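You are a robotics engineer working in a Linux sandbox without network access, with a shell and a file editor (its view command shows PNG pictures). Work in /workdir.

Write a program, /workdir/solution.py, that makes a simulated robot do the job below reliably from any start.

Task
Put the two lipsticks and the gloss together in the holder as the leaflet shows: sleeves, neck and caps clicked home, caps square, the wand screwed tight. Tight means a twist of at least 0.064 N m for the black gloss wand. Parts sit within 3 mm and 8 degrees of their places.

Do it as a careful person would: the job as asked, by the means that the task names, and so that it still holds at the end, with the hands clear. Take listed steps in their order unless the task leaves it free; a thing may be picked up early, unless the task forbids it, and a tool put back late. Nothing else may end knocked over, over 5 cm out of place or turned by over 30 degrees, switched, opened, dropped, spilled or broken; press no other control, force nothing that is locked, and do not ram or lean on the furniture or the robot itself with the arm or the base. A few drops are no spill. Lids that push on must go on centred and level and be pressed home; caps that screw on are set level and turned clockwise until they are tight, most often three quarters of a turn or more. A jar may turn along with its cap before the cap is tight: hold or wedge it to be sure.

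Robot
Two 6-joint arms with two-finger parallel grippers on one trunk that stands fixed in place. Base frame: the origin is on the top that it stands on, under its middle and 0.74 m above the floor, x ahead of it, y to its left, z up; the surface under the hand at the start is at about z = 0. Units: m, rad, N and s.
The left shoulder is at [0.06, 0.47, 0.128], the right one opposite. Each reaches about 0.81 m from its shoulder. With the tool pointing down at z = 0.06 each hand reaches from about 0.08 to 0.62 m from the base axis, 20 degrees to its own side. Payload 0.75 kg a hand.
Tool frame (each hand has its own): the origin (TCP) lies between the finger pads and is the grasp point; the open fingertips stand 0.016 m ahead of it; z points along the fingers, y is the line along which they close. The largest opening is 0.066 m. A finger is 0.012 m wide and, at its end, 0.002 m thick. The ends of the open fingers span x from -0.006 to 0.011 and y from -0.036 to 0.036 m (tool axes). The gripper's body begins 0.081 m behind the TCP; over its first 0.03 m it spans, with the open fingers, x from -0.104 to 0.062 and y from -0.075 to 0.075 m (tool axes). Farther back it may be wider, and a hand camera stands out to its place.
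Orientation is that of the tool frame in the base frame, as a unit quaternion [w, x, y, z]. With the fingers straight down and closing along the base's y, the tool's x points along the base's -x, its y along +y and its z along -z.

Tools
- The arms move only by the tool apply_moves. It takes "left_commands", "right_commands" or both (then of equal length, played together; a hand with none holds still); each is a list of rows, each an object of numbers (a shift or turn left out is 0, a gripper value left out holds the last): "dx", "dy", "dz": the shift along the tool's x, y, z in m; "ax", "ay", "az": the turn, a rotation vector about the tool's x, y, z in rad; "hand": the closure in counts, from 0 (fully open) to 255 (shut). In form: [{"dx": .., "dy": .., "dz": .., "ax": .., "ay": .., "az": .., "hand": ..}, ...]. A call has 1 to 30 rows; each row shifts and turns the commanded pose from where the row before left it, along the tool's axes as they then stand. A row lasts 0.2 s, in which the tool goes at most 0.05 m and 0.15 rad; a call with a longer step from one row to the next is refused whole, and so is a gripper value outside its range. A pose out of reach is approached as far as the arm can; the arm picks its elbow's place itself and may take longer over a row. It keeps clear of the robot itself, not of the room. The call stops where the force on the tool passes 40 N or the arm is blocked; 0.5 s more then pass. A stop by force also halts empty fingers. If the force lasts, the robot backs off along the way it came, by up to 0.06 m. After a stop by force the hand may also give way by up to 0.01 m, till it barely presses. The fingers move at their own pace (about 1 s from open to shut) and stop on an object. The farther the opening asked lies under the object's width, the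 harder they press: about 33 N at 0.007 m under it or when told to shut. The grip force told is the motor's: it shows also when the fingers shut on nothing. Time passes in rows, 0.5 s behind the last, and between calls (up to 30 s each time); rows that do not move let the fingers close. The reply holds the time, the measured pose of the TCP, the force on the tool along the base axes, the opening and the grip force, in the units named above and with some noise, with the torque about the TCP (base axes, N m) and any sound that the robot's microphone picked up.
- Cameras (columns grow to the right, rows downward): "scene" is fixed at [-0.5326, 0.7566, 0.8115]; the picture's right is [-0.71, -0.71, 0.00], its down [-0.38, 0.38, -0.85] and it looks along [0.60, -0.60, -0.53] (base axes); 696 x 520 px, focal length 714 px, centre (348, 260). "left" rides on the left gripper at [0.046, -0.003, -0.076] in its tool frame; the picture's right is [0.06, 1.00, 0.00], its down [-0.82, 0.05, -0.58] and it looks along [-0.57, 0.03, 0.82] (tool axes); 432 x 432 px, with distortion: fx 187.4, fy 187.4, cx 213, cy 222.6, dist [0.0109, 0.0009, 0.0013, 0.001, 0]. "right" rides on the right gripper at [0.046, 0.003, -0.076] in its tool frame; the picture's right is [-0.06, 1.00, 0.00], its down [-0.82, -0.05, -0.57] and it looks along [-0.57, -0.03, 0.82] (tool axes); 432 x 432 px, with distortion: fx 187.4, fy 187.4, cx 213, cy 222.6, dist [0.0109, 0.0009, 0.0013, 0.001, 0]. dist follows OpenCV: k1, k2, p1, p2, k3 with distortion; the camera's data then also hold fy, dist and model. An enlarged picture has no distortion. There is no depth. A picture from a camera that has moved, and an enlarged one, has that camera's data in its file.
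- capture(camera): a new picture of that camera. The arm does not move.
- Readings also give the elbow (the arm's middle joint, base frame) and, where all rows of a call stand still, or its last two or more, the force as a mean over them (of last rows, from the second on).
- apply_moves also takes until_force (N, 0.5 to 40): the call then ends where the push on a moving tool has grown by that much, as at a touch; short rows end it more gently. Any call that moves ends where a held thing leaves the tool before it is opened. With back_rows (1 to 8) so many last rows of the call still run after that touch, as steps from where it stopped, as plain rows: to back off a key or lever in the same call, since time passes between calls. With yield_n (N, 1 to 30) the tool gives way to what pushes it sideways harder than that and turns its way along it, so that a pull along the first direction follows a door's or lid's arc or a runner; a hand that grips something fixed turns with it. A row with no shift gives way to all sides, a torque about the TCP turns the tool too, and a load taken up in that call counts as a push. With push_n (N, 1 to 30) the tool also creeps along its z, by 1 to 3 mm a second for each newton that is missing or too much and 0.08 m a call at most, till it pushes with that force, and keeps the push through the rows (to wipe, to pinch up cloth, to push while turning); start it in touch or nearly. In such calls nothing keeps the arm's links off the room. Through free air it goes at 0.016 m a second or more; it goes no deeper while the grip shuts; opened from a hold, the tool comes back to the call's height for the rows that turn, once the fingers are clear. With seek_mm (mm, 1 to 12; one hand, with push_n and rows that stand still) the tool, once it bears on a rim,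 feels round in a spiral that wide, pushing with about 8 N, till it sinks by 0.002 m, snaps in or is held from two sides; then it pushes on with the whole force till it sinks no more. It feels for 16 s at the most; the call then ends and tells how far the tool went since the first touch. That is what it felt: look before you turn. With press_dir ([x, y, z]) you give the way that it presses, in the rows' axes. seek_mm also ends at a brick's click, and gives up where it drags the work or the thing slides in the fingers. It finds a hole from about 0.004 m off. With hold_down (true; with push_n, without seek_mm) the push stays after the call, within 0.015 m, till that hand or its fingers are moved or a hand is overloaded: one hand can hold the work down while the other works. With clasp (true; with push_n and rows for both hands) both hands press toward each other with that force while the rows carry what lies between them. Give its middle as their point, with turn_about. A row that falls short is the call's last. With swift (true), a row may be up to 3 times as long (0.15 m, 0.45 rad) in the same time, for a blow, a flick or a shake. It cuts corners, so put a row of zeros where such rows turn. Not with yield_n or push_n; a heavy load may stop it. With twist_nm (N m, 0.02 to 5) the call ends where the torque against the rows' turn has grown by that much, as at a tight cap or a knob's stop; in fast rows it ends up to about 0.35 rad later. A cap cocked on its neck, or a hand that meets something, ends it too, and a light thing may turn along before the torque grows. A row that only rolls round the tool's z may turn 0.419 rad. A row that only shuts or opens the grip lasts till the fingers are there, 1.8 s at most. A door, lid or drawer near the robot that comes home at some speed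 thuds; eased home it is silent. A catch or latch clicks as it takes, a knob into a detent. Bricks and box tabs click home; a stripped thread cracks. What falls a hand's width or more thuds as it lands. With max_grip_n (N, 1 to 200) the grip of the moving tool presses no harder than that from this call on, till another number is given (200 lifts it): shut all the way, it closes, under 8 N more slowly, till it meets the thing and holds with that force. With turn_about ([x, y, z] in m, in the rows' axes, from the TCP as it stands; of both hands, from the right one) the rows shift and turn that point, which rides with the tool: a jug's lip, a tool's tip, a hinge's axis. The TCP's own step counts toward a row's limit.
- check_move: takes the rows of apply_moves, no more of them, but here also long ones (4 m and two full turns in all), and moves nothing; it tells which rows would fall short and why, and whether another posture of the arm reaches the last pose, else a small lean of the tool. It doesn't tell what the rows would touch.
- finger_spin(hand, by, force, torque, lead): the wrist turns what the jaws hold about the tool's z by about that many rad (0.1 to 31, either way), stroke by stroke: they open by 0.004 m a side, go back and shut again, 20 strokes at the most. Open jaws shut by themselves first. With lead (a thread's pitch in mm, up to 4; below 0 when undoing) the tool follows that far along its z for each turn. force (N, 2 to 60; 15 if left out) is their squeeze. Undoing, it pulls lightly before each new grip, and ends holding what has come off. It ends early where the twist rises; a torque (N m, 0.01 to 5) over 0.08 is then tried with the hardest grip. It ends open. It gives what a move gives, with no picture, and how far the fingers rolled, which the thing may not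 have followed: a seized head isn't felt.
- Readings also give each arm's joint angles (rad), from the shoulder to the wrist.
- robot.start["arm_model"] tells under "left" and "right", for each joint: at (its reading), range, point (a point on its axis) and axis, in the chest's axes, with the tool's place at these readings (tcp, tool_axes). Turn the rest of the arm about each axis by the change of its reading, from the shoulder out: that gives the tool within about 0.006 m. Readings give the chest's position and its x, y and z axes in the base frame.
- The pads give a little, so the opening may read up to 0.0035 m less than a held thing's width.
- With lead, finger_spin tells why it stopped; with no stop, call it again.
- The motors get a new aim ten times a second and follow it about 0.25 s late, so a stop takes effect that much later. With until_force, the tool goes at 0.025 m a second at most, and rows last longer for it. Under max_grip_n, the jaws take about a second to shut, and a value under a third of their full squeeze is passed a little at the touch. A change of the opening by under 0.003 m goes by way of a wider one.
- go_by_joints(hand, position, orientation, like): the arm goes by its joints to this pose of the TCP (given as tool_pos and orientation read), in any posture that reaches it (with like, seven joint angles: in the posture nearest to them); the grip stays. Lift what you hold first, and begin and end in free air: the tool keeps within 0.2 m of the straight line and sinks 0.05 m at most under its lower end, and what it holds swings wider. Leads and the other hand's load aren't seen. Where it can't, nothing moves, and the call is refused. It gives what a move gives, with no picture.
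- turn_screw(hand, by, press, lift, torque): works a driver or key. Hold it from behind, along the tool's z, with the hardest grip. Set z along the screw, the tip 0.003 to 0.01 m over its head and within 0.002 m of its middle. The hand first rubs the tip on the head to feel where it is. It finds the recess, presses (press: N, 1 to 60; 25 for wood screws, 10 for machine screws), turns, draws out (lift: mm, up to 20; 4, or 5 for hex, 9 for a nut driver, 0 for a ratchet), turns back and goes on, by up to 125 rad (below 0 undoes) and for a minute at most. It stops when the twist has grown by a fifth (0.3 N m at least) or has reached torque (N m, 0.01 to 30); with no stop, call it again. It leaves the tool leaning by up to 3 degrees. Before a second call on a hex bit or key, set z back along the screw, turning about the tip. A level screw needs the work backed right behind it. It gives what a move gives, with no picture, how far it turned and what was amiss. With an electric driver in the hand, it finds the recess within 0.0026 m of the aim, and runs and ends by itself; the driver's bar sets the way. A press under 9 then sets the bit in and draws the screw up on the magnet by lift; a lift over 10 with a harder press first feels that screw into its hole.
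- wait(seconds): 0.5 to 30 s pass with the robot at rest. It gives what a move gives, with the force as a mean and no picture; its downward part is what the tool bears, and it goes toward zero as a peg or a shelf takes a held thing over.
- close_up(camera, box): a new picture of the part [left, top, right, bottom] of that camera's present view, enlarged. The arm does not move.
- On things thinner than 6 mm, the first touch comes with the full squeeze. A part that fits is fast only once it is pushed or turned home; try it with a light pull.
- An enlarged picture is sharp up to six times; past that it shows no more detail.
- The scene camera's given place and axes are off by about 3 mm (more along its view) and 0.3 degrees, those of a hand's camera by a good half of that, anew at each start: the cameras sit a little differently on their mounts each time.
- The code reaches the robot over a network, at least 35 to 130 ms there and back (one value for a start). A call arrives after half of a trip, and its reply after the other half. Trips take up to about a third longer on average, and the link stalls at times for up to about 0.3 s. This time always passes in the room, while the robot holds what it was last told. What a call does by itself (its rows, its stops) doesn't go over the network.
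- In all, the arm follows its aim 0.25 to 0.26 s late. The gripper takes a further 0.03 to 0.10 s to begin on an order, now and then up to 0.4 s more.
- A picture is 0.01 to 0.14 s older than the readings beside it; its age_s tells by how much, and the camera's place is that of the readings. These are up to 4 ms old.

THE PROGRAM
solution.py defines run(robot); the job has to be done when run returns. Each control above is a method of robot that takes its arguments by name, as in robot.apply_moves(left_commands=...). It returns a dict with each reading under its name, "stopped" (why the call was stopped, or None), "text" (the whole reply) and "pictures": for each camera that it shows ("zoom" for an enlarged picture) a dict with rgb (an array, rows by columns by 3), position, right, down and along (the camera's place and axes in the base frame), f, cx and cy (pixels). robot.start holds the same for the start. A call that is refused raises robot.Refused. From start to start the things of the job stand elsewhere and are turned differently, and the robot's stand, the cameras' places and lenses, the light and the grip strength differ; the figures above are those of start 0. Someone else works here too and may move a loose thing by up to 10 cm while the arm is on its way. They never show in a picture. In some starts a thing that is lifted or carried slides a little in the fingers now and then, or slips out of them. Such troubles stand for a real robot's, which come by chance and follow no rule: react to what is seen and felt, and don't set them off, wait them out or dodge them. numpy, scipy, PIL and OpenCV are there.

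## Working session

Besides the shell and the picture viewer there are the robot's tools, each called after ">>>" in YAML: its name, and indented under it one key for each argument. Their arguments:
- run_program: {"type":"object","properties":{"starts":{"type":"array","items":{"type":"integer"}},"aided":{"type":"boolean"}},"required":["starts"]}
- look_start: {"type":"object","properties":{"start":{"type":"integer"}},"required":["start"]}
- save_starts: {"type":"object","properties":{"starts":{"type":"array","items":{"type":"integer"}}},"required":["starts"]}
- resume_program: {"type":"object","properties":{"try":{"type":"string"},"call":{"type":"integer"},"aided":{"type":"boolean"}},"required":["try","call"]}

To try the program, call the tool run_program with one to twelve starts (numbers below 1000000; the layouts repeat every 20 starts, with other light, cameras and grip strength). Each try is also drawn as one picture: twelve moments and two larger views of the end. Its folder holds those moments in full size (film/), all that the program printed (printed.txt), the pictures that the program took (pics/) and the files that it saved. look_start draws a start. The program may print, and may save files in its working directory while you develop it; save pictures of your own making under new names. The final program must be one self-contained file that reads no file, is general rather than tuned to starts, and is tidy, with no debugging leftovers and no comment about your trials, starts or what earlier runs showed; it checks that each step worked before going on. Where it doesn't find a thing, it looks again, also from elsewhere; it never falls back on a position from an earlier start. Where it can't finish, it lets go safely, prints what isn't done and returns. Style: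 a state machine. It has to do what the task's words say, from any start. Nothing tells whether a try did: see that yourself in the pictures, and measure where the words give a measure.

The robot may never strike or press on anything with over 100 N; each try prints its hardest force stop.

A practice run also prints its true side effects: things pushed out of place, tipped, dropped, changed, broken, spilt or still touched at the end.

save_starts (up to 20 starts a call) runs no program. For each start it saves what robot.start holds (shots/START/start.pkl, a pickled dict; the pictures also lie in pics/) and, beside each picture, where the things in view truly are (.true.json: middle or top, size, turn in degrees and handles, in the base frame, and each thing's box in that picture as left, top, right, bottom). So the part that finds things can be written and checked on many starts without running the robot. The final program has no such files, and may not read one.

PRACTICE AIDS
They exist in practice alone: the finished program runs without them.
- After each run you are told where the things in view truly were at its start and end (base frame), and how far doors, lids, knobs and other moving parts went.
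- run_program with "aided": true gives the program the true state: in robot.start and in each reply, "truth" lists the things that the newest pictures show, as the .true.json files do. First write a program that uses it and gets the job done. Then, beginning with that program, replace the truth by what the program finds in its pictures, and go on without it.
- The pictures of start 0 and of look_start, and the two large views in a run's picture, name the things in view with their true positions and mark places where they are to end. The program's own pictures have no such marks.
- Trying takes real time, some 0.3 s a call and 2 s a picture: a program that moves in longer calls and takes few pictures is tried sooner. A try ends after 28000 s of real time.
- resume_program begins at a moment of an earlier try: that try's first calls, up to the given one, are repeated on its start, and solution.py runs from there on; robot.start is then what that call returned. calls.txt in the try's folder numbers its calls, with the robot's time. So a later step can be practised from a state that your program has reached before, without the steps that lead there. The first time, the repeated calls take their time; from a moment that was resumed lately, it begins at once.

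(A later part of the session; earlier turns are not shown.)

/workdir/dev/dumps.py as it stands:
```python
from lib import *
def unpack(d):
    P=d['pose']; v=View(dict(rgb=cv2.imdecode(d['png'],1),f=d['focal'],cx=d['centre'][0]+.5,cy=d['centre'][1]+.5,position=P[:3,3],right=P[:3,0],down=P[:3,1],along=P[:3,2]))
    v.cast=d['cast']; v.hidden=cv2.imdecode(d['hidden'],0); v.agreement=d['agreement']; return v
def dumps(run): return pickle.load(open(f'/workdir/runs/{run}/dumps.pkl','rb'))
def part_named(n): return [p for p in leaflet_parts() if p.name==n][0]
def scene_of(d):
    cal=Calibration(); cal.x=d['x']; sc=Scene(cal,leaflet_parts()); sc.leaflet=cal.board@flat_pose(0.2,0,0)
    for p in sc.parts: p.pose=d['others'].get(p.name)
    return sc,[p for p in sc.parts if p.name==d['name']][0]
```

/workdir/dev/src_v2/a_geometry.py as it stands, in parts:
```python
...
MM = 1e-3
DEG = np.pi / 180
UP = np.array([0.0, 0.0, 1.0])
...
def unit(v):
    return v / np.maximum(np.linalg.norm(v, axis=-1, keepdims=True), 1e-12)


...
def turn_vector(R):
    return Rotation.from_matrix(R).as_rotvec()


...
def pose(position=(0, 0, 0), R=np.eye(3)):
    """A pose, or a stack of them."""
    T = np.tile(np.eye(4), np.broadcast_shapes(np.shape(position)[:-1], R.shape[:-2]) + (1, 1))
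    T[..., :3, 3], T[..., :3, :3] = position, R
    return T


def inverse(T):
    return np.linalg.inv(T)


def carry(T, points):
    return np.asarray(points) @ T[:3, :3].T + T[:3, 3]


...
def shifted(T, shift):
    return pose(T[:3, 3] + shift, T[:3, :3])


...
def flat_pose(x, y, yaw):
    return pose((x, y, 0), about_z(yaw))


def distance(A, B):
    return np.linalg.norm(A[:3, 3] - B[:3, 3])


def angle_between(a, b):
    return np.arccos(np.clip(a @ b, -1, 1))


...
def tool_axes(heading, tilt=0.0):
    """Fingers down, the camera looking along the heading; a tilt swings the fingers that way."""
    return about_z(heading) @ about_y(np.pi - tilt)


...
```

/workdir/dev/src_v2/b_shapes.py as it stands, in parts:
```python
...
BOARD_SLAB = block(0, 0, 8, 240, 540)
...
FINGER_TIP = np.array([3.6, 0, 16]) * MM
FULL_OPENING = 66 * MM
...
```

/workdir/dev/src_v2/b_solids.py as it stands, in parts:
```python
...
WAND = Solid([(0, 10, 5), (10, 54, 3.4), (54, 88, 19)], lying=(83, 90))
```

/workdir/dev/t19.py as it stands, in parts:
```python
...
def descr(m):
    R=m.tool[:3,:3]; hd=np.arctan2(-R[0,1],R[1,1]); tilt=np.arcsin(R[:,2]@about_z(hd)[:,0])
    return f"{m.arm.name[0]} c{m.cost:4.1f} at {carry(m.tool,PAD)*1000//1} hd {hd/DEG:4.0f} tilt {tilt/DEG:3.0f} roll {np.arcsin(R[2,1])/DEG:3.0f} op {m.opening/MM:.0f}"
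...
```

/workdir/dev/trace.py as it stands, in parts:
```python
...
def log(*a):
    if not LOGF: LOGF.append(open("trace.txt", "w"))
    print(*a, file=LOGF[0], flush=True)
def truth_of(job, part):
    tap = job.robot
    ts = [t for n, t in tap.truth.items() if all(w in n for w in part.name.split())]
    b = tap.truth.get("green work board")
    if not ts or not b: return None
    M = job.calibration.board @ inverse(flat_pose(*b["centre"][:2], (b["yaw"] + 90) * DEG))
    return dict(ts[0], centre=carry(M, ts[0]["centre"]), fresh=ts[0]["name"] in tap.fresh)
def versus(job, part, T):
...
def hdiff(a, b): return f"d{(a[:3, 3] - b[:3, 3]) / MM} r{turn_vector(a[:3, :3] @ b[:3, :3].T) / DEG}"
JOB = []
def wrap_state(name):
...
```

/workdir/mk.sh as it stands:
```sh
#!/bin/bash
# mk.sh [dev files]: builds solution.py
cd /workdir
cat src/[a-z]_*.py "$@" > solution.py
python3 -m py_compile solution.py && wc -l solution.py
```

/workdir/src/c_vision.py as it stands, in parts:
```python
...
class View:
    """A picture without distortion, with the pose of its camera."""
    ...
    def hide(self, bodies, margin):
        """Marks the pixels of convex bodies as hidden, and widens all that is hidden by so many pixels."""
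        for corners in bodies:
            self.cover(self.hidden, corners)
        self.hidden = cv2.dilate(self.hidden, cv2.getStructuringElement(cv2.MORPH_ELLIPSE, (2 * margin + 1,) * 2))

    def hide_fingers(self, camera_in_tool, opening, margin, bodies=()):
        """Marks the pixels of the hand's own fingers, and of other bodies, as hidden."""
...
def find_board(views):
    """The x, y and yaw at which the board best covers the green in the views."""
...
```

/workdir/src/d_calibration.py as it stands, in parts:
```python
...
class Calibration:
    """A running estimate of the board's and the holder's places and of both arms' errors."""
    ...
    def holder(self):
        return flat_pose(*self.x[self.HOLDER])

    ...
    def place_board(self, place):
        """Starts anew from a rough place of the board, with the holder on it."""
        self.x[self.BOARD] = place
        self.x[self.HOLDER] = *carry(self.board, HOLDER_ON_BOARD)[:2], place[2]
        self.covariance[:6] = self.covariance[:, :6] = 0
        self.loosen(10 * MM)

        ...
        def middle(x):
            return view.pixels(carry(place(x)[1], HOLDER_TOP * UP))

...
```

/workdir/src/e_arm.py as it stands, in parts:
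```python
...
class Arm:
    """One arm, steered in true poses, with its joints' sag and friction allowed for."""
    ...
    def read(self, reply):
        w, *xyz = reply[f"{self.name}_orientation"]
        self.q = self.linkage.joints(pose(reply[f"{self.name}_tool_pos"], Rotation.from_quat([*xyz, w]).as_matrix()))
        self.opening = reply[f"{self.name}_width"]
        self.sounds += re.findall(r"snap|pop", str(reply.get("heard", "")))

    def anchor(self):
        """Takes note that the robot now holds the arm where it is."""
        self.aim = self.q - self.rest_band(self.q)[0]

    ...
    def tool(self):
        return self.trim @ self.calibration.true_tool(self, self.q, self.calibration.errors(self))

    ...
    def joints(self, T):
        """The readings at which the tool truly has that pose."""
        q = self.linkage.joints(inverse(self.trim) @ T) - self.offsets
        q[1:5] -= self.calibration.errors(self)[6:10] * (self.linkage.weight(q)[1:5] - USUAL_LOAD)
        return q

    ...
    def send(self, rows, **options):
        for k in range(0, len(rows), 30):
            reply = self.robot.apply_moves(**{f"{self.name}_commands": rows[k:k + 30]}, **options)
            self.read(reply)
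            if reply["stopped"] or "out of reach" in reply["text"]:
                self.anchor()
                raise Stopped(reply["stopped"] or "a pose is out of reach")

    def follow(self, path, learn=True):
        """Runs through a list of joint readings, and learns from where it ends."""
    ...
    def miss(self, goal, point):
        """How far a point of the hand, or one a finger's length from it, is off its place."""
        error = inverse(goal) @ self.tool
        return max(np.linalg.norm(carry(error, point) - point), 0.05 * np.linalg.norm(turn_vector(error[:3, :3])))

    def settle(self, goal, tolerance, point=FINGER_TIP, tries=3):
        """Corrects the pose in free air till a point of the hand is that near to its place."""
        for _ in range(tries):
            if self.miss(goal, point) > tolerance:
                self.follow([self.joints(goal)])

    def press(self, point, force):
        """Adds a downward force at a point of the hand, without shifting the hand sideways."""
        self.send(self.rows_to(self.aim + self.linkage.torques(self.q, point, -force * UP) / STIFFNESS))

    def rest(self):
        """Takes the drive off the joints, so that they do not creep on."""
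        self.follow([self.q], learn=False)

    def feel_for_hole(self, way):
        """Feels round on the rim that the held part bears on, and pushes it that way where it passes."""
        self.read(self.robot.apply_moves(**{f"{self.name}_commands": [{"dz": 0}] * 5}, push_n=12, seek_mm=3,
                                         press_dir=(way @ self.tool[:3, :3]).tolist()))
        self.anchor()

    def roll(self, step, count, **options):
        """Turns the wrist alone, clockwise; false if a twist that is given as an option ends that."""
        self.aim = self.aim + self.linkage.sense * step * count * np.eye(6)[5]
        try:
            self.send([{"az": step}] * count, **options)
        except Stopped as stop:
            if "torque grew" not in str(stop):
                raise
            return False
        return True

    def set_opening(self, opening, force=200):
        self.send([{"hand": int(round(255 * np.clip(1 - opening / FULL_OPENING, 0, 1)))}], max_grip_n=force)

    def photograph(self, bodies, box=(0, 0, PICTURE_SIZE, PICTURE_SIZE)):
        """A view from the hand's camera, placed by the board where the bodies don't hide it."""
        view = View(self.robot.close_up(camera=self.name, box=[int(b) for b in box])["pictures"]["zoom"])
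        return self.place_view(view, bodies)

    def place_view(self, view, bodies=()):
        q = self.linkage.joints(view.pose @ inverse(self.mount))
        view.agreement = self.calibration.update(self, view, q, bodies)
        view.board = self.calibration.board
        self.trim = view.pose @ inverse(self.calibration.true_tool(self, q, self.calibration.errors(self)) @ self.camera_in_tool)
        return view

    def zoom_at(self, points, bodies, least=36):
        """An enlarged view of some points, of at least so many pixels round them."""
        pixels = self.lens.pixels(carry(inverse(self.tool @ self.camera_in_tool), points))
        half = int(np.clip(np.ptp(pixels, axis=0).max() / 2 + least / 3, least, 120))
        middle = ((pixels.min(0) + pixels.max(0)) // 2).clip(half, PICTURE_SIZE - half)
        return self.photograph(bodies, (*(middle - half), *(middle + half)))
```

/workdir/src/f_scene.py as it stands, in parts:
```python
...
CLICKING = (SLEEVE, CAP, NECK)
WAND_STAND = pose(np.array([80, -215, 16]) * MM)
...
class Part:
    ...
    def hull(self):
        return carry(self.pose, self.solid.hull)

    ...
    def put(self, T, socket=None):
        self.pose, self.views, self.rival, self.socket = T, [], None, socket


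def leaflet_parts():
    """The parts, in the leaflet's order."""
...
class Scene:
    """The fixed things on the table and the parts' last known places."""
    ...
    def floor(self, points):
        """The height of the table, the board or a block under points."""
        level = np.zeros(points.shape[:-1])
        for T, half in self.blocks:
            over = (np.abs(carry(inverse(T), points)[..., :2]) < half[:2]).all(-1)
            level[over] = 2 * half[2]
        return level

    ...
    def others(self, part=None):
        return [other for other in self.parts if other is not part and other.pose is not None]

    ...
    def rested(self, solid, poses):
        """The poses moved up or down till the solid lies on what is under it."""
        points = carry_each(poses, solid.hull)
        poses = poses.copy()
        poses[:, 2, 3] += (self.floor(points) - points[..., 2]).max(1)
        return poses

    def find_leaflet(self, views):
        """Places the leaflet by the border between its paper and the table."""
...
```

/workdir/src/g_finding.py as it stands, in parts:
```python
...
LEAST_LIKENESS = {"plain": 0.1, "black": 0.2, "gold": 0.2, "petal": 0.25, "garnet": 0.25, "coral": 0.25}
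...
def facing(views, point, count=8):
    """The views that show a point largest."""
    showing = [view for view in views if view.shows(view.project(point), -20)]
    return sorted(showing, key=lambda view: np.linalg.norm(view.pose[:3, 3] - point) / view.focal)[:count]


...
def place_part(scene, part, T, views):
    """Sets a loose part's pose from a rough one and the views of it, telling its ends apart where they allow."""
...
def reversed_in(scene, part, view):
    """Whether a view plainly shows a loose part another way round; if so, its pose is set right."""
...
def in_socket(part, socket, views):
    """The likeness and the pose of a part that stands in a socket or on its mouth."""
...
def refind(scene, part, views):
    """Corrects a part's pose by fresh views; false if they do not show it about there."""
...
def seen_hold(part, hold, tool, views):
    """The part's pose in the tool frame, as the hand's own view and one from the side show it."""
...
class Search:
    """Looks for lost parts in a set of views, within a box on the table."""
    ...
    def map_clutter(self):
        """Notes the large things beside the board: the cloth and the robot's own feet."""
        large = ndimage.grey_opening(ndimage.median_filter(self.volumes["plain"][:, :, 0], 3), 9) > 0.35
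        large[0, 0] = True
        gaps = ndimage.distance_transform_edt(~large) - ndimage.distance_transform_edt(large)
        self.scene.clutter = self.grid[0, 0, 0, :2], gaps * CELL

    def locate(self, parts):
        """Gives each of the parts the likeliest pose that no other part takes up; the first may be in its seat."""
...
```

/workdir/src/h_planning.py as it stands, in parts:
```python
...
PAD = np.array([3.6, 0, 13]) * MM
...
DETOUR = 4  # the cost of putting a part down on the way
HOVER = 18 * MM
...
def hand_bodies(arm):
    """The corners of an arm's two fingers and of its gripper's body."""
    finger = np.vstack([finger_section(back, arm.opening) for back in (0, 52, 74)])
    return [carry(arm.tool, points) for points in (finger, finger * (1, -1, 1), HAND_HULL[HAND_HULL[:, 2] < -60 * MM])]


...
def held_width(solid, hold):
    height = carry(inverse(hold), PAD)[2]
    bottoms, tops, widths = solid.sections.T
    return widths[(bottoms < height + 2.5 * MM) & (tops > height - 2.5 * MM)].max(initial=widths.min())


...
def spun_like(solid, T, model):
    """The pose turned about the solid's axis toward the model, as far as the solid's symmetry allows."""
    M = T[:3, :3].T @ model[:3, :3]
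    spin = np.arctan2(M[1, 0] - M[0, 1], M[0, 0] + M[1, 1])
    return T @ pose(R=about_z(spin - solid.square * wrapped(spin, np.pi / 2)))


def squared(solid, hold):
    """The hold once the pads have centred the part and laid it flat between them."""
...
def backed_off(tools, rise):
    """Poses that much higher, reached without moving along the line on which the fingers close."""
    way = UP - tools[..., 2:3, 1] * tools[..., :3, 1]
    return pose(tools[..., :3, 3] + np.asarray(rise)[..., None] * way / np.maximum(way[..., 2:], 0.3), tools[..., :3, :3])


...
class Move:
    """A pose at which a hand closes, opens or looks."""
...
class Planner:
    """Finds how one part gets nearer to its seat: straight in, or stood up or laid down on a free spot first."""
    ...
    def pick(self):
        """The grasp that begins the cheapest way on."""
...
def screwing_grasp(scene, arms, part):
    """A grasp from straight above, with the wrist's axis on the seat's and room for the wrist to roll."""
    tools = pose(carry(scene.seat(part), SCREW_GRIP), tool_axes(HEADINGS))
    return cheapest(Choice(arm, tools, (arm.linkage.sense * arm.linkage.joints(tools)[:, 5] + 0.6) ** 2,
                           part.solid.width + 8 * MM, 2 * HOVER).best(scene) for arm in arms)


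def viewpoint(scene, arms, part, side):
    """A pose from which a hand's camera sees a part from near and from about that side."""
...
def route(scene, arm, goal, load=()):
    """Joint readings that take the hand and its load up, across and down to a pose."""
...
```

```bash
cd /workdir && sed -n 1,14p src/h_planning.py; ls runs | tail -40; cat runs/033*/printed.txt | tail -40; cat dev/lib.py; cat dev/data.py; cat dev/env.sh
```

```text
# ---------------------------------------------------------------------------- planning

PAD = np.array([3.6, 0, 13]) * MM
GRIP_HEIGHTS = {CASE: (18, 15, 12), TUBE: (55, 45, 33, 20), SLEEVE: (41, 34, 24, 14), BULLET: (25.5, 22, 16, 10),
                CAP: (40, 36, 25, 14), NECK: (18.5, 10), WAND: (73, 71)}  # mm: from the top end, then from the side
END_TILTS = np.arange(-30, 31, 10) * DEG
SIDE_TILTS = np.outer((1, -1), (35, 45, 55, 65, 75, 90, 105, 115, 125, 135, 145)).ravel() * DEG
HEADINGS = np.arange(0, 360, 15) * DEG
FINGER_GAPS = {6 * MM: 0, 3 * MM: 0.5}  # room beside a part, and what speaks against it
DETOUR = 4  # the cost of putting a part down on the way
HOVER = 18 * MM
TRAVEL_LEVEL = 90 * MM
019_start205
019_start206
019_start207
019_start212
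019_start214
019_start215
020_start202
020_start208
020_start209
020_start210
020_start211
020_start213
020_start216
020_start217
020_start218
020_start219
021_start201
022_start9
023_start9
024_start200
024_start202
025_start200
025_start202
025_start205
025_start213
026_start220
026_start221
026_start222
026_start223
026_start226
026_start227
026_start232
026_start236
027_start222
028_start222
029_start222
030_start222
031_start222
032_start222
033_start222
step 0.3 twist 0.064  rolled 1.19 diff 241 neck 163 [-0.   0.1  0.5] []
step 0.3 twist 0.080  rolled 1.18 diff 173 neck 163 [-0.2  0.   0.7] []
step 0.2 twist 0.064  rolled 1.18 diff 105 neck 163 [-0.2  0.3  1.5] []
step 0.2 twist 0.080  rolled 1.18 diff 37 neck 163 [0.5 0.9 2.6] []
step 0.4 twist 0.080  rolled 1.18 diff 329 neck 163 [0.6 0.7 2.7] []
step 0.1 twist 0.064  rolled 1.18 diff 261 neck 163 [0.5 0.3 3.1] []
step 0.3 twist 0.000  rolled 1.18 diff 194 neck 163 [0.5 0.5 3.1] []
step 0.3 twist 0.000  rolled 1.18 diff 126 neck 163 [0.4 0.7 3. ] []
step 0.3 twist 0.000  rolled 1.17 diff 58 neck 163 [0.8 0.6 3.5] []
step 0.3 twist 0.000  rolled 1.18 diff 349 neck 163 [0.9 0.6 3.4] []
step 0.3 twist 0.000  rolled 1.17 diff 311 neck 146 [0.7 0.7 3.2] []
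step 0.3 twist 0.000  rolled 1.17 diff 307 neck 118 [0.7 0.9 3.2] []
step 0.3 twist 0.000  rolled 1.17 diff 307 neck 87 [0.1 0.6 2.6] []
step 0.1 twist 0.064 row 4 rolled 0.10 diff 307 neck 83 [-0.6  0.8  2.8] []
step 0.1 twist 0.080  rolled 1.19 diff 307 neck 25 [0.9 1.8 4.1] []
step 0.1 twist 0.100  rolled 1.18 diff 307 neck -29 [0.9 1.  5.7] []
step 0.1 twist 0.130  rolled 1.18 diff 307 neck -87 [1.2 1.3 6.9] []
step 0.2 twist 0.064  rolled 1.18 diff 307 neck -84 [ 1.1  2.  10.1] []
step 0.2 twist 0.080  rolled 1.17 diff 307 neck -84 [ 1.2  1.8 10.5] []
step 0.2 twist 0.100  rolled 1.18 diff 307 neck -84 [ 0.9  1.8 10.6] []
step 0.2 twist 0.130  rolled 1.19 diff 307 neck -84 [ 0.8  1.6 10.9] []
step 0.3 twist 0.064  rolled 1.18 diff 307 neck -84 [ 1.1  1.  11. ] []
step 0.3 twist 0.080  rolled 1.17 diff 307 neck -84 [ 1.6  1.6 11.9] []
step 0.3 twist 0.100  rolled 1.19 diff 307 neck -84 [ 1.2  1.6 11.8] []
step 0.3 twist 0.130  rolled 1.18 diff 307 neck -84 [ 0.9  1.4 11.8] []
step 0.3 twist 0.000  rolled 1.18 diff 307 neck -84 [ 0.9  1.1 12. ] []
import glob,pickle,sys,time
for f in sorted(glob.glob('/workdir/src/[a-z]_*.py')): exec(compile(open(f).read(),f,'exec'))
from sheet import sheet
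np.set_printoptions(precision=3,suppress=True,linewidth=200)
class FakeRobot:
    def __init__(s,start): s.start=start
def dots(view,shape,T,im=None,col=(255,255,0),scale=2):
    if im is None: im=cv2.resize(view.rgb,None,fx=scale,fy=scale,interpolation=cv2.INTER_CUBIC)
    P=shape.edges(inverse(T)[:3,3],False)[0]; Q=carry(T,P)
    for u in view.pixels(Q[Q[:,2]>0.02]):
        if abs(u).max()<2000: cv2.circle(im,tuple(((u+.5)*scale-.5).round().astype(int)),1,col,-1)
    return im
from lib import *
import os
def replay(path, verbose=False):
    """replays the calibration; returns cal, arms, survey views, close views, truth (calibrated frame)"""
    D=pickle.load(open(path,'rb')); st=D['start']
    cal=Calibration(); arms={h:Arm(FakeRobot(st),h,cal) for h in('left','right')}
    views=[View(st['pictures'][c]) for c in('left','right','scene')]
    for a,v in zip(arms.values(),views): v.hide_fingers(a.mount,a.opening,3*MM)
    cal.place_board(find_board(views))
    for a,v in zip(arms.values(),views): a.place_view(v)
    out=[]
    for l in D['log']:
        if l['tag']=='scene': continue
        v=View(dict(l['pic'],rgb=cv2.imdecode(l['pic']['rgb'],1))); v.tag=l['tag']; a=arms[l['arm']]; a.opening=l['opening']; v.arm=l['arm']
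        a.place_view(v); v.board=cal.board; v.opening=a.opening; v.cam=a.camera_in_tool; out.append(v)
        if verbose: print(l['arm'],v.tag,np.array(v.agreement),cal.x[:3]*1000)
    for v in out: v.pose=cal.board@inverse(v.board)@v.pose
    T={k:dict(t) for k,t in D['truth'].items()}
    b=T['green work board']; M=cal.board@inverse(flat_pose(*b['centre'][:2],(b['yaw']+90)*DEG))
    for t in T.values(): t['centre']=carry(M,t['centre']); t['yaw']=None if t.get('yaw') is None else t['yaw']+np.arctan2(M[1,0],M[0,0])/DEG
    return dict(x=cal.x,P=cal.covariance,truth=T,views=[dict(rgb=v.rgb,f=v.focal,c=v.centre,pose=v.pose,tag=v.tag,arm=v.arm,opening=v.opening,cam=v.cam,agreement=v.agreement) for v in out])
def load(s):
    c=f'/tmp/cache_{s}.pkl'
    if not os.path.exists(c): pickle.dump(replay(f'/workdir/data/{s}.pkl'),open(c,'wb'))
    D=pickle.load(open(c,'rb')); cal=Calibration(); cal.x=D['x']; cal.covariance=D['P']; survey,close=[],[]
    for d in D['views']:
        P=d['pose']; v=View(dict(rgb=d['rgb'],f=d['f'],cx=d['c'][0]+.5,cy=d['c'][1]+.5,position=P[:3,3],right=P[:3,0],down=P[:3,1],along=P[:3,2]))
        v.tag=d['tag']; v.arm=d['arm']; v.agreement=d['agreement']; v.hide_fingers(d['cam'],d['opening'],0.5*MM); v.tool=v.pose@inverse(d['cam']); v.cam=d['cam']; v.opening=d['opening']; cal.balance(v,cal.greens[v.arm])
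        (survey if 'survey' in v.tag else close).append(v)
    return cal,survey,close,D['truth']
def crop(v,p,half,size=160,rgb=None):
    u=v.project(np.array(p)); r=half*v.focal/carry(inverse(v.pose),p)[2]
    A=np.array([[2*r/size,0,u[0]-r],[0,2*r/size,u[1]-r]])
    return cv2.warpAffine(v.rgb if rgb is None else rgb,A,(size,size),flags=cv2.INTER_CUBIC|cv2.WARP_INVERSE_MAP)
STARTS=list(range(200,220))
export OMP_NUM_THREADS=1 OPENBLAS_NUM_THREADS=1 MALLOC_TRIM_THRESHOLD_=2000000000 MALLOC_MMAP_THRESHOLD_=2000000000
```

```bash
cd /workdir && cat > src/z_job.py <<'EOF'


# ---------------------------------------------------------------------------- the job

SURVEY = (  # the camera's x and y from the board's middle, and its heading, for the left hand
    (-0.14, 0.17, 0), (0.0, 0.17, 0), (-0.05, 0.18, -90), (-0.05, 0.37, -90), (-0.30, 0.19, 0))
WIDER_SURVEY = ((-0.12, 0.35, 0), (0.05, 0.35, 0), (-0.05, 0.25, 90), (-0.17, 0.22, -130))
SURVEY_HEIGHT = 0.3
SURVEY_BOXES = ((0, 0, 228, 228), (204, 0, 432, 228))
LOOKOUT = np.array([0.13, 0.44, 0.19])  # where the left hand waits and watches, from the board's middle
PATIENCE = 14  # how often a state may come up for one part
PLAY = 2.5 * MM  # how far above its seat a part may seem to be
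SNUG = 4.5 * MM  # within this of its seat, what holds a part up is its catch
BEARING = 5.5 * MM  # a hand that stays so far behind its aim bears on something
STROKE, THREAD_STROKES = 1.2, 12  # a stroke of the wrist in rad, and how many run the wand down its thread
SCREWING_SQUEEZE = 15  # N
TIGHT = 0.066  # N m


class Job:
    """The state machine. Each state is a method that returns the next one."""

    def __init__(self, robot):
        self.robot = robot
        self.calibration = Calibration()
        self.sounds = []  # the snaps and pops heard since work on this part began
        self.arms = [Arm(robot, name, self.calibration, self.sounds) for name in ("right", "left")]
        self.scene = Scene(self.calibration, leaflet_parts())
        self.todo = list(self.scene.parts)
        self.arm = self.arms[0]  # the arm at work
        self.move = Move()  # where its hand closes or opens next
        self.hold = None  # the part's pose in the tool frame while it is held
        self.origin = None  # where the held part was taken from
        self.misses = 0  # how often it has not gone in since
        self.strokes = 0  # how many the wand has had
        self.visits = Counter()

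    @property
    def part(self):
        return self.todo[0]

    @property
    def clicked(self):
        return self.sounds[-1:] == ["snap"]

    def run(self):
        state = self.orient
        while state:
            self.visits[state] += 1
            if self.visits[state] > PATIENCE:
                state = self.finish
            try:
                state = state()
            except (Stopped, self.robot.Refused) as trouble:
                print(f"Interrupted: {trouble}")
                state = None if state == self.finish else self.recover
        print(f"Not done: {', '.join(part.name for part in self.todo)}." if self.todo else "The set is together.")

    # ------------------------------------------------------------------------ states

    def orient(self):
        """Finds the board in the first pictures."""
        views = [arm.lens for arm in self.arms]
        for arm in self.arms:
            arm.lens.hide_fingers(arm.mount, arm.opening, 3 * MM)
        self.calibration.place_board(find_board([*views, View(self.robot.start["pictures"]["scene"])]))
        for arm in self.arms:
            arm.place_view(arm.lens)
        self.scene.leaflet = self.calibration.board @ flat_pose(BOARD_SLAB[1][0] + 15 * MM, 0, 0)
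        self.use(self.arms[1])
        return self.survey

    def survey(self):
        """Photographs the table from above and finds all parts that are not yet home."""
        wide = self.part.pose is None and self.visits[self.survey] % 2 == 0
        whole, enlarged = [], []
        for arm in sorted(self.arms, key=lambda arm: arm is not self.arm):
            self.use(arm, FULL_OPENING)
            for x, y, heading in SURVEY + WIDER_SURVEY * wide:
                R = tool_axes(arm.side * heading * DEG, 10 * DEG)
                eye = carry(self.calibration.board, (x, arm.side * y, SURVEY_HEIGHT))
                self.travel(pose(eye - R @ arm.mount[:3, 3], R))
                whole.append(arm.photograph(self.bodies()))
                enlarged += [arm.photograph(self.bodies(), box) for box in SURVEY_BOXES]
        board = self.calibration.board
        for view in whole + enlarged:
            view.pose = board @ inverse(view.board) @ view.pose
        self.scene.find_leaflet(whole + enlarged)
        for part in self.todo:
            part.put(None)
        wand, stand = self.todo[-1], board @ WAND_STAND
        score, T = in_socket(wand, stand, facing(enlarged, stand[:3, 3] + wand.solid.length * UP))
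        if score > LEAST_LIKENESS[wand.colour]:
            wand.put(T, stand)
        lost = [part for part in self.todo if part.pose is None]
        low, high = ((-0.12, -0.52), (0.68, 0.52)) if wide else board[:2, 3] + ((-0.32, -0.42), (0.24, 0.42))
        search = Search(self.scene, enlarged, low, high, [part.colour for part in lost])
        search.map_clutter()
        search.locate(lost)
        return self.choose

    def choose(self):
        """Plans the next grasp, once it is known where the next part is and which way round."""
        if not self.todo:
            return self.finish
        if self.part.pose is None:
            return self.survey
        if self.part.rival is not None and self.visits[self.inspect] < 4:
            return self.inspect
        self.move = Planner(self.scene, self.arms, self.part).pick()
        return self.approach if self.move.arm else self.survey

    def inspect(self):
        """Looks at one end of the part from near."""
        part = self.part
        end = (part.pose, part.rival)[self.visits[self.inspect] % 2][:3, 2] * (1, 1, 0)
        side = unit(end + 0.2 * unit((0, np.sign(part.middle[1]), 0) - part.middle * (1, 0, 0)))
        move = viewpoint(self.scene, self.arms, part, unit(side + 0.7 * UP))
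        if move.arm:
            self.use(move.arm)
            self.travel(move.tool)
            before, view = part.pose, self.look(part.hull)
            if not refind(self.scene, part, [view]):
                return self.survey
            view.pose = shifted(view.pose, carry(before, part.solid.middle) - part.middle)
            place_part(self.scene, part, before, [view, *part.views])
        return self.choose

    def approach(self):
        """Brings the open hand over the part and aims it by a fresh look."""
        part, move = self.part, self.move
        self.use(move.arm, move.opening)
        self.travel(move.hover)
        before, view = part.pose, self.look(part.hull)
        if not refind(self.scene, part, [view]):
            return self.survey
        if part.socket is None and reversed_in(self.scene, part, view):
            return self.choose
        move.tool = spun_like(part.solid, part.pose, before) @ inverse(before) @ move.tool
        return self.grasp

    def grasp(self):
        """Closes on the part, checks the width between the pads and lifts."""
        arm, part = self.arm, self.part
        if not self.reach_down():
            return self.withdraw
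        hold = squared(part.solid, inverse(arm.tool) @ part.pose)
        arm.set_opening(0)
        if not self.grips(hold):
            return self.withdraw
        socket, rise = part.socket, (self.scene.floor(part.hull) - part.hull[:, 2]).max() + HOVER
        self.hold, self.origin, self.misses = hold, part.pose, 0
        part.put(None)
        if socket is None:
            arm.move(backed_off(arm.tool, rise))
        elif distance(socket, self.scene.seat(part)) < PLAY:
            return self.insert
        else:
            self.draw_out(rise)
        return self.bring

    def bring(self):
        """Takes the part over its seat or over a free spot, and looks at how it lies in the hand."""
        arm, part = self.arm, self.part
        reluctance = 3 * DETOUR * (self.misses > 1 and part.solid is not WAND)
        move, seating = Planner(self.scene, self.arms, part).place(arm, self.hold, reluctance)
        if not move.arm:
            move = Move(0, arm, self.origin @ inverse(self.hold), self.move.opening, HOVER)
        self.move, planned = move, self.hold
        self.travel(move.hover)
        points = np.vstack([carry(arm.tool @ planned, part.solid.hull), carry(move.tool @ planned, part.depth * UP)])
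        views = [self.look(points), self.watch(points)]
        self.hold = seen_hold(part, planned, arm.tool, views)
        if not self.grips(self.hold):
            return self.recover
        if distance(self.hold, planned) > 6 * MM or angle_between(self.hold[:3, 2], planned[:3, 2]) > 6 * DEG:
            return self.bring
        move.tool = move.tool @ planned @ inverse(self.hold)
        return self.insert if seating else self.set_down

    def set_down(self):
        """Stands or lays the part on the free spot, to take it anew from there."""
        self.lower(0)
        self.part.put(self.scene.rested(self.part.solid, (self.move.tool @ self.hold)[None])[0])
        self.release()
        return self.choose if refind(self.scene, self.part, [self.look(self.part.hull)]) else self.survey

    def insert(self):
        """Lowers the part into its seat and presses it home till it clicks."""
        arm, part = self.arm, self.part
        seat = spun_like(part.solid, self.scene.seat(part), arm.tool @ self.hold)
        self.move.tool, self.move.rise = seat @ inverse(self.hold), part.depth + HOVER * 2 / 3
        self.lower(part.depth)
        if self.height > SNUG and not self.clicked:
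            arm.feel_for_hole(-UP)
        if self.height > SNUG and not self.clicked:
            self.misses += 1
            arm.rest()
            arm.move(self.move.hover)
            return self.bring
        for _ in range(6):
            if part.solid in CLICKING and not self.clicked:
                arm.press((arm.tool @ self.hold)[:3, 3], 4)
        return self.check

    def check(self):
        """Lets go of the part and looks whether it stands in its seat."""
        part = self.part
        seat = spun_like(part.solid, self.scene.seat(part), self.arm.tool @ self.hold)
        part.put(seat, seat)
        self.release()
        seen = refind(self.scene, part, [self.look(part.hull), self.watch(part.hull)])
        if self.clicked:
            part.put(seat, seat)
        elif not seen:
            return self.survey
        elif part.solid in CLICKING or part.pose[2, 3] > seat[2, 3] + PLAY:
            return self.choose
        return self.screw if part.solid is WAND else self.advance

    def screw(self):
        """Runs the wand down its thread, and goes on till it resists with the twist that counts as tight."""
        self.move = screwing_grasp(self.scene, self.arms, self.part)
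        self.use(self.move.arm, self.move.opening)
        self.travel(self.move.hover)
        if not refind(self.scene, self.part, [self.look(self.part.hull), self.watch(self.part.hull)]):
            return self.survey
        tight = False
        if self.reach_down():
            for _ in range(max(THREAD_STROKES - self.strokes, 2)):
                self.stroke()
            tight = not self.stroke(twist_nm=TIGHT)
            self.stroke()
        self.arm.move(self.move.hover)
        if "pop" in self.sounds[-1:]:
            print("The wiper neck has come out of the tube.")
            return self.finish
        return self.advance if tight else self.screw

    def advance(self):
        """Goes on to the next part."""
        self.todo.pop(0)
        for record in (self.visits, self.sounds, *(arm.failures for arm in self.arms)):
            record.clear()
        return self.choose

    def withdraw(self):
        """Backs off from a grasp that went wrong."""
        self.arm.failures.append(self.arm.joints(self.move.tool))
        self.arm.rest()
        self.arm.set_opening(self.move.opening)
        self.arm.move(self.move.hover)
        return self.survey if self.visits[self.withdraw] % 3 == 0 else self.choose

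    def recover(self):
        """Gets clear after a stop, with the part if it is still in the hand."""
        arm = self.arm
        arm.read(self.robot.wait(seconds=1))
        arm.anchor()
        if self.hold is not None and self.clicked:
            return self.check
        if self.move.arm is arm:
            arm.failures.append(arm.joints(self.move.tool))
        if self.hold is not None and self.grips(self.hold):
            self.draw_out(self.part.depth + HOVER)
            return self.bring
        self.hold = None
        arm.set_opening(max(arm.opening, self.move.opening))
        arm.move(backed_off(arm.tool, 2 * HOVER))
        return self.survey

    def finish(self):
        """Puts back what the hand holds and takes the hands away."""
        if self.hold is not None:
            self.move = Move(0, self.arm, self.origin @ inverse(self.hold), self.move.opening, 4 * HOVER)
            self.travel(self.move.hover)
            self.lower(0)
            self.release()
        self.park()

    # ------------------------------------------------------------------------ steps that the states share

    def bodies(self):
        held = [] if self.hold is None else [carry(self.arm.tool @ self.hold, self.part.solid.hull)]
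        return held + [part.hull for part in self.scene.others()]

    def look(self, points):
        """An enlarged view of some points from the hand at work, once a whole view has placed that hand."""
        self.arm.photograph(self.bodies())
        return self.arm.zoom_at(points, self.bodies(), 60)

    def watch(self, points):
        """An enlarged view of some points from the hand that waits, less what stands before them."""
        watcher, hand = self.arms[self.arm is self.arms[0]], hand_bodies(self.arm)
        view = watcher.zoom_at(points, self.bodies() + hand)
        eye = view.pose[:2, 3]
        reach = np.linalg.norm(points[:, :2] - eye, axis=1).min() - 10 * MM
        nearer = [part.hull for part in self.scene.others(self.part) if np.linalg.norm(part.middle[:2] - eye) < reach]
        view.hide(hand + nearer, 2)
        return view

    def travel(self, goal):
        load = () if self.hold is None else carry(self.hold, self.part.solid.hull)
        self.arm.follow(route(self.scene, self.arm, goal, load))

    def park(self):
        """Takes the hand at work aside, to where its camera sees the holder."""
        place = carry(self.calibration.board, LOOKOUT * (1, self.arm.side, 1))
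        x, y, _ = self.calibration.holder[:3, 3] - place
        self.travel(pose(place, tool_axes(np.arctan2(y, x), 10 * DEG)))
        self.arm.photograph(self.bodies())

    def use(self, arm, opening=None):
        """Makes an arm the one at work, after the other has made way."""
        if arm is not self.arm:
            self.park()
            self.arm = arm
        if opening is not None and abs(opening - arm.opening) > MM:
            arm.set_opening(opening)

    def reach_down(self):
        """Goes from above to the planned pose with the fingers open; false if something is in the way."""
        arm, goal = self.arm, self.move.tool
        arm.settle(self.move.hover, 1.2 * MM, tries=2)
        arm.move(goal, step=8 * MM)
        if arm.miss(goal, PAD) < BEARING:
            arm.settle(goal, MM, PAD)
        return arm.miss(goal, PAD) < 3 * MM

    def grips(self, hold):
        return -3.5 * MM < self.arm.opening - held_width(self.part.solid, hold) < MM

    @property
    def height(self):
        """How far the held part is above its planned place."""
        return (self.arm.tool @ self.hold - self.move.tool @ self.hold)[2, 3]

    def lower(self, depth):
        """Lowers the held part toward its planned place, and a little beyond, till it bears on something."""
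        arm, goal, first = self.arm, self.move.tool, min(depth + 4 * MM, self.height + 7 * MM)
        arm.move(shifted(goal, first * UP), step=8 * MM)
        arm.settle(shifted(goal, first * UP), 0.8 * MM, self.hold[:3, 3])
        for level in np.linspace(first, -3 * MM, int(first / (5 * MM)) + 3)[1:]:
            arm.follow([arm.joints(shifted(goal, level * UP))], learn=False)
            if self.height - level > BEARING or self.clicked:
                break

    def draw_out(self, rise):
        """Lifts the held part in small steps, feeling for the way out where it catches."""
        arm, start = self.arm, self.arm.tool
        for level in np.linspace(0, rise, int(rise / (5 * MM)) + 2)[1:]:
            if level > (arm.tool - start)[2, 3]:
                arm.follow([arm.joints(shifted(start, level * UP))], learn=False)
            if level > (arm.tool - start)[2, 3] + BEARING:
                arm.feel_for_hole(UP)

    def release(self):
        arm = self.arm
        arm.rest()
        arm.set_opening(self.move.opening)
        rise = carry(arm.tool @ self.hold, self.part.solid.hull)[:, 2].max() + HOVER - carry(arm.tool, FINGER_TIP)[2]
        self.hold = None
        arm.move(backed_off(arm.tool, rise))

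    def stroke(self, **limit):
        """Turns the wand by one stroke of the wrist, which is well centred first; false if the limit ends it."""
        arm, goal = self.arm, self.move.tool
        if np.linalg.norm((arm.tool - goal)[:3, 3] / (1.2, 1.2, 3)) > MM or arm.miss(goal, PAD) > 3 * MM:
            arm.settle(goal, 0.7 * MM, PAD)
        arm.rest()
        arm.set_opening(0, SCREWING_SQUEEZE)
        whole = arm.roll(STROKE, 6 if limit else 4, **limit)
        arm.set_opening(self.move.opening)
        arm.roll(arm.linkage.sense * (arm.joints(goal) - arm.q)[5], 3)
        self.strokes += 1
        return whole


def run(robot):
    Job(robot).run()
EOF
python3 - <<'EOF'
import re
p='/workdir/src/e_arm.py'; s=open(p).read()
old=s[s.index("    def roll(self, step, count"):s.index("    def set_opening")]
new='''    def roll(self, angle, count, **options):
        """Turns the wrist alone, clockwise, in so many rows; false if a twist given as an option ends that."""
        self.aim = self.aim + self.linkage.sense * angle * np.eye(6)[5]
        try:
            self.send([{"az": angle / count}] * count, **options)
        except Stopped as stop:
            if "torque grew" not in str(stop):
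                raise
            return False
        return True

'''
open(p,'w').write(s.replace(old,new))
EOF
grep -rh "stopped" runs/033*/trace.txt | head; grep -n "score\|margin" src/g_finding.py | head -30
```

```text
   #65 apply_moves stopped: stopped in row 4 (right hand): the torque grew by the amount asked; the commanded pose is now the measured one heard: None
108:    scores = np.zeros(len(options))
111:        scores += likeness(part.solid, part.colour, own, [view])[0]
112:    return options, scores
117:    options, scores = ways_round(scene, part, T, views)
118:    scores -= FAIR_MARGIN * (options[:, 2, 2] < -0.9)
119:    best = scores.argmax()
120:    rivals = np.where(options[:, :3, 2] @ options[best, :3, 2] < 0.7, scores, -np.inf)
122:    part.rival = options[rivals.argmax()] if scores[best] - rivals.max() < SURE_MARGIN else None
127:    options, scores = ways_round(scene, part, part.pose, [view])
129:    plain = scores[other].max() > scores[~other].max() + FAIR_MARGIN
131:        part.put(options[scores.argmax()])
139:    score, T = climb(solid, part.colour, poses, views, SPREAD * (0.4, 0.4, 0.4, 0.1, 0.1, 0.5))
142:    return score, fit(solid, upright, views, np.r_[0.8 * MM, 0.8 * MM, 1.5 * MM, DEG, DEG, 5 * DEG], T)
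150:        score, T = climb(part.solid, part.colour, poses, views, SPREAD, scene.rested)
154:        score, T = in_socket(part, part.socket, views)
157:    return score > LEAST_LIKENESS[part.colour] and shift < LEEWAY
170:    scores, lengths = likeness(part.solid, part.colour, np.array([kept, slid]), views)
171:    return slid if scores[1] > scores[0] + 0.15 * lengths[0] else kept
262:        found = [(score - self.oddness(part, T), T, part, None) for part in parts for score, T in self.candidates(part)]
266:        for score, T, part, socket in sorted(found, key=lambda candidate: -candidate[0]):
267:            if part.pose is None and score > LEAST_LIKENESS[part.colour]:
```

```bash
cd /workdir && python3 - <<'EOF'
p='/workdir/src/z_job.py'; s=open(p).read()
s=s.replace("(arm.joints(goal) - arm.q)[5], 3)","(arm.joints(goal) - arm.q)[5], 4)")
open(p,'w').write(s)
p='/workdir/dev/trace.py'; s=open(p).read()
a=s.index("JOB = []"); b=s.index("def run(robot):")
new='''JOB = []; LAST = {}; MARGIN = {}
def reply(): return [c[2] for c in JOB[0].robot.calls[-5:] if isinstance(c[2], dict) and "left_ft_force" in c[2]][-1]
def brief(job):
    out = []
    for n in ("gloss wand", "wiper neck"):
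        p = [p for p in job.scene.parts if p.name == n][0]; t = truth_of(job, p)
        if t: out.append(f"{n[-4:]} {(t['centre'] - carry(job.scene.seat(p), p.solid.length / 2 * UP)) / MM} t{t['tilt']} y{t['yaw']}"); LAST[n] = t["yaw"]
    return " ".join(out) + (" diff %d" % ((LAST["gloss wand"] - LAST["wiper neck"]) % 360) if len(out) == 2 and None not in (LAST["gloss wand"], LAST["wiper neck"]) else "")
SNAPS = []
def wrap_state(name):
    f = getattr(Job, name)
    def g(job):
        part = job.todo[0] if job.todo else None; t0 = time.process_time(); old = job.hold
        log(f"[{len(job.robot.calls)} t{job.robot.t:.0f}] {name} {part.name if part else ''}")
        nxt = f(job)
        if name == "survey":
            for p in job.todo: log("    ", p.name, versus(job, p, p.pose), "margin %.0f" % MARGIN.get(p.name, 0), "rival" * (p.rival is not None), "socket" * (p.socket is not None))
            log("     leaflet", (inverse(job.calibration.board) @ job.scene.leaflet)[:3, 3] / MM, "board", job.calibration.x[:6] * 1000, "cpu %.0f" % (time.process_time() - t0))
        if name == "choose" and nxt == job.approach: log("     pick", descr(job.move), "cpu %.0f" % (time.process_time() - t0))
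        if name == "inspect": log("    ", versus(job, part, part.pose), "margin %.0f" % MARGIN.get(part.name, 0))
        if name == "grasp": log("     width %.1f" % (job.arm.opening / MM))
        if name == "bring" and job.hold is not None:
            log("     to", descr(job.move), "| hold", hdiff(job.hold, old))
            log("     held", versus(job, part, job.arm.tool @ job.hold))
        if name in ("check", "screw") and part.solid is WAND: log("     thread", brief(job))
        return nxt
    g.__name__ = name
    setattr(Job, name, g)
for _n in "orient survey choose inspect approach grasp bring set_down insert check screw advance withdraw recover finish".split():
    if hasattr(Job, _n): wrap_state(_n)
DUMPS = []
def pack(v): return dict(png=cv2.imencode(".png", v.rgb)[1], focal=v.focal, centre=v.centre, pose=v.pose.copy(), cast=v.cast, hidden=cv2.imencode(".png", v.hidden)[1], agreement=getattr(v, "agreement", None))
def dump(kind, part, views, **more):
    job = JOB[0]
    DUMPS.append(dict(kind=kind, call=len(job.robot.calls), name=part.name, views=[pack(v) for v in views], truth=truth_of(job, part), x=job.calibration.x.copy(), arm=job.arm.name, opening=job.arm.opening,
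                      others={p.name: p.pose for p in job.scene.others(part)}, state=sys._getframe(2).f_code.co_name, **more))
_climb = climb
def climb(*a):
    r = _climb(*a); LAST["score"] = r[0]; return r
_ways = ways_round
def ways_round(scene, part, T, views):
    o, sc = _ways(scene, part, T, views); b = sc.argmax(); same = o[:, :3, 2] @ T[:3, 2] >= 0.7
    MARGIN[part.name] = sc[b] - sc[o[:, :3, 2] @ o[b, :3, 2] < 0.7].max()
    if sys._getframe(1).f_code.co_name == "reversed_in": log("     this way by %.0f" % (sc[same].max() - sc[~same].max()))
    return o, sc
_refind = refind
def refind(scene, part, views):
    dump("refind", part, views, pose=part.pose, socket=part.socket)
    before = part.middle; ok = _refind(scene, part, views)
    log("     refind", ok, "score %.2f" % LAST["score"], "shift", (part.middle - before) / MM, versus(JOB[0], part, part.pose), "agree", *[np.round(np.array(v.agreement) * 100).astype(int) for v in views])
    return ok
_seen_hold = seen_hold
def seen_hold(part, hold, tool, views):
    dump("hold", part, views, hold=hold, tool=tool)
    return _seen_hold(part, hold, tool, views)
_feel = Arm.feel_for_hole
def feel(arm, way):
    job = JOB[0]; t = job.robot.t; _feel(arm, way)
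    log("     seek %+d %.0f s" % (way[2], job.robot.t - t), (arm.tool @ job.hold - job.move.tool @ job.hold)[:3, 3] / MM, [l for l in reply()["text"].split("\\n") if not l.startswith(("left_", "right_", "chest", "time_s", "stopped")) and ":" in l and "truth" not in l][:4])
Arm.feel_for_hole = feel
_follow = Arm.follow
def follow(arm, path, learn=True):
    _follow(arm, path, learn)
    caller = sys._getframe(1); who = caller.f_code.co_name
    if who == "lower":
        job = JOB[0]; goal = caller.f_locals["goal"]
        log("         level %.1f" % (caller.f_locals["level"] / MM), (arm.tool @ job.hold - goal @ job.hold)[:3, 3] / MM, reply()[arm.name + "_ft_force"])
    elif who == "draw_out":
        log("         out %.1f" % (caller.f_locals["level"] / MM), (arm.tool - caller.f_locals["start"])[:3, 3] / MM, reply()[arm.name + "_ft_force"])
    elif who in ("settle", "move", "travel"):
        goal = caller.f_locals["goal"]
        log("       ", who, len(path), (carry(arm.tool, PAD) - carry(goal, PAD)) / MM, turn_vector(arm.tool[:3, :3] @ goal[:3, :3].T) / DEG)
Arm.follow = follow
_press = Arm.press
def press(arm, point, force):
    _press(arm, point, force); job = JOB[0]
    log("         press", (arm.tool @ job.hold - job.move.tool @ job.hold)[:3, 3] / MM, reply()[arm.name + "_ft_force"])
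Arm.press = press
_stroke = Job.stroke
def stroke(job, **limit):
    r = _stroke(job, **limit); log("       stroke", job.strokes, limit, r, (job.arm.tool - job.move.tool)[:3, 3] / MM)
    return r
Job.stroke = stroke
'''
open(p,'w').write(s[:a]+new+s[b:])
EOF
sed -i 's/arms={h:Arm(FakeRobot(st),h,cal) for/arms={h:Arm(FakeRobot(st),h,cal,[]) for/' dev/data.py; cat dev/t19.py dev/t20.py; ./mk.sh dev/trace.py
```

```text
from data import *
def world(s):
    D=pickle.load(open(f'/workdir/data/{s}.pkl','rb')); F=pickle.load(open(f'/workdir/data/found{s}.pkl','rb'))
    cal,_,_,T=load(s); ref=pickle.load(open(f'/workdir/data/ref{s}.pkl','rb'))
    sc=Scene(cal,leaflet_parts()); sc.leaflet=F['leaflet']; sc.clutter=F['clutter']
    names=list(F['poses'])
    for p in sc.parts:
        n=[k for k in names if all(w in k for w in p.name.split()[-1:]) and (p.name.split()[0] in k or p.solid in (TUBE,NECK,WAND))][0]
        p.pose=F['poses'][n]
        if 'silver' in p.name: p.pose=ref[n]
        if p.pose[2,2]<-0.95: p.pose=reversals(p.solid,p.pose)[1]
    arms=[Arm(FakeRobot(D['start']),h,cal) for h in('left','right')]
    return sc,arms
def descr(m):
    R=m.tool[:3,:3]; hd=np.arctan2(-R[0,1],R[1,1]); tilt=np.arcsin(R[:,2]@about_z(hd)[:,0])
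    return f"{m.arm.name[0]} c{m.cost:4.1f} at {carry(m.tool,PAD)*1000//1} hd {hd/DEG:4.0f} tilt {tilt/DEG:3.0f} roll {np.arcsin(R[2,1])/DEG:3.0f} op {m.opening/MM:.0f}"
if __name__=='__main__':
  flip='flip' in sys.argv
  for s in [int(a) for a in sys.argv[1:] if a.isdigit()]:
    sc,arms=world(s)
    for a in arms:
        place=carry(sc.calibration.board,LOOKOUT*(1,a.side,1)); x,y,_=sc.calibration.holder[:3,3]-place; T=pose(place,tool_axes(np.arctan2(y,x),10*DEG))
        c=sc.clearance(carry(T,hand_points(0.066))).min()
        if c<0.04 or not np.isfinite(strain(a,T[None])[0]): print(s,'lookout',a.name,strain(a,T[None]),c)
    for p in sc.parts:
        odd=p.pose[2,2]<0.98
        if flip and not odd: continue
        if flip: p.pose=sc.rested(p.solid,reversals(p.solid,p.pose)[[8 if p.solid.slant else 1]])[0]
        for leg in range(4):
            t0=time.time(); pl=Planner(sc,arms,p); m=pl.pick(); t1=time.time()-t0
            if m.arm is None: print(s,p.name,'NO PLAN <<<',p.pose[:3,3],p.pose[:3,2]); break
            hold=squared(p.solid,inverse(m.tool)@p.pose)
            d,seated=pl.place(m.arm,hold,0)
            if odd or not seated or m.cost+d.cost>2.5 or 'all' in sys.argv: print(s,f'{p.name:14s}',descr(m),'->','SEAT' if seated else 'put ',descr(d),'up %.1f'%(d.tool@hold)[2,2],'%.1fs'%t1)
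            p.pose=d.tool@hold
            if seated: break
from dumps import *
def sunk(s): return {CAP:0,WAND:54*MM}.get(s.solid,s.depth)
Part.sunk=property(sunk)
def new(part, socket, views, lat, zd, tilt):
    solid, spins = part.solid.above(part.sunk - MM), HEADINGS[::2] if part.solid.slant else [0]
    poses = np.array([socket @ pose(z * UP, about_z(spin)) for z in np.arange(-4 * MM, part.depth + MM, MM) for spin in spins])
    score, T = climb(solid, part.colour, poses, views, SPREAD * (0.4, 0.4, 0.4, 0.1, 0.1, 0.5))
    rise=T[2,3]-socket[2,3]
    upright = pose(socket[:3, 3]+UP*rise*(rise>6*MM), about_z(np.arctan2(T[1, 0], T[0, 0])))
    return score, fit(solid, upright, views, np.r_[lat * MM, lat * MM, zd * MM, tilt * DEG, tilt * DEG, 5 * DEG], T)
R={}
for run in ('026_start220','026_start222','026_start223','026_start232','025_start205','025_start213'):
  try: DD=dumps(run)
  except Exception: continue
  for d in DD:
    if d['kind']=='refind' and d['socket'] is not None and d['truth']['fresh']:
        views=[unpack(v) for v in d['views']]; sc,p=scene_of(d); r=[]
        for f in (lambda:in_socket(p,d['socket'],views),lambda:new(p,d['socket'],views,0.8,1.5,1),lambda:new(p,d['socket'],views,1.0,1.0,1),lambda:new(p,d['socket'],views[-1:],0.8,1.5,1)):
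            score,T=f(); r.append((carry(T,p.solid.length/2*UP)-d['truth']['centre'])[2]/MM)
        R.setdefault((p.name.split()[-1],len(views)),[]).append(r)
for k,r in R.items():
    r=np.array(r); print(k,len(r),'mean',r.mean(0).round(1),'rms',np.sqrt((r**2).mean(0)).round(1),'max',abs(r).max(0).round(1))
2149 solution.py
```

```bash
cd /workdir && . dev/env.sh && cat > dev/t21.py <<'EOF'
from dumps import *
import os
for run in sorted(os.listdir('/workdir/runs')):
  if not os.path.exists(f'/workdir/runs/{run}/dumps.pkl') or not run.startswith(tuple(sys.argv[1:])): continue
  out=[]
  for d in dumps(run):
    if d['kind']=='refind' and d['socket'] is None and d['state'] in('approach','set_down'):
        views=[unpack(v) for v in d['views']]; sc,p=scene_of(d); p.pose=d['pose']; t0=time.time()
        if not refind(sc,p,views): out.append(f"{p.name}:LOST"); continue
        t1=time.time(); o,s=ways_round(sc,p,p.pose,views); same=o[:,:3,2]@p.pose[:3,2]>=0.7
        tilt=np.degrees(np.arccos(p.pose[2,2]))
        out.append(f"{p.name[:3]}.{p.name.split()[-1][:3]}{'' if tilt<10 else '/%d'%tilt}{'' if abs(tilt-d['truth']['tilt'])<20 else '(true %d)'%d['truth']['tilt']}:{s[same].max()-s[~same].max():.0f}")
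  print(run,' '.join(out))
EOF
cd dev && time python3 t21.py 026 025
```

```text
026_start220 gar.cas:63 pet.cas:57 glo.tub:4 gol.sle:34 sil.sle:35 gar.bul/90:19 gar.bul/90:21 gar.bul/89:27 gar.bul:22 gar.bul:5 pet.bul:9 gar.cap:35 pet.cap:36 wip.nec:5
026_start221 gar.cas:67 pet.cas:52 glo.tub/89:8 glo.tub/89:12 glo.tub/90:3 glo.tub/89:11 glo.tub/90:-20 glo.tub/89:6 glo.tub/89:11 glo.tub/89:9 glo.tub/89:7 glo.tub/89:12
026_start222 gar.cas:60 pet.cas:56 glo.tub:33 gol.sle:42 sil.sle:43 gar.bul:14 pet.bul:5 gar.cap:35 pet.cap:34 wip.nec:16
026_start223 gar.cas/33:47 pet.cas:65 glo.tub/90:-0 glo.tub:15 glo.tub:36 gol.sle:43 sil.sle:37 gar.bul:-0 pet.bul/89:6 pet.bul/90:10 gar.cap:34 pet.cap:31 wip.nec:53
026_start227 gar.cas:61 pet.cas/89:22 pet.cas(true 180):-24 pet.cas(true 180):-35
026_start232 gar.cas/89:40 gar.cas:34 gar.cas:56 pet.cas:59 glo.tub:36 gol.sle:35 sil.sle/89:10 sil.sle/89:11 sil.sle:10 sil.sle:39 gar.bul:10 pet.bul:4 gar.cap:34 pet.cap:36 wip.nec:15
real	0m11.681s
user	0m8.197s
sys	0m0.460s
```

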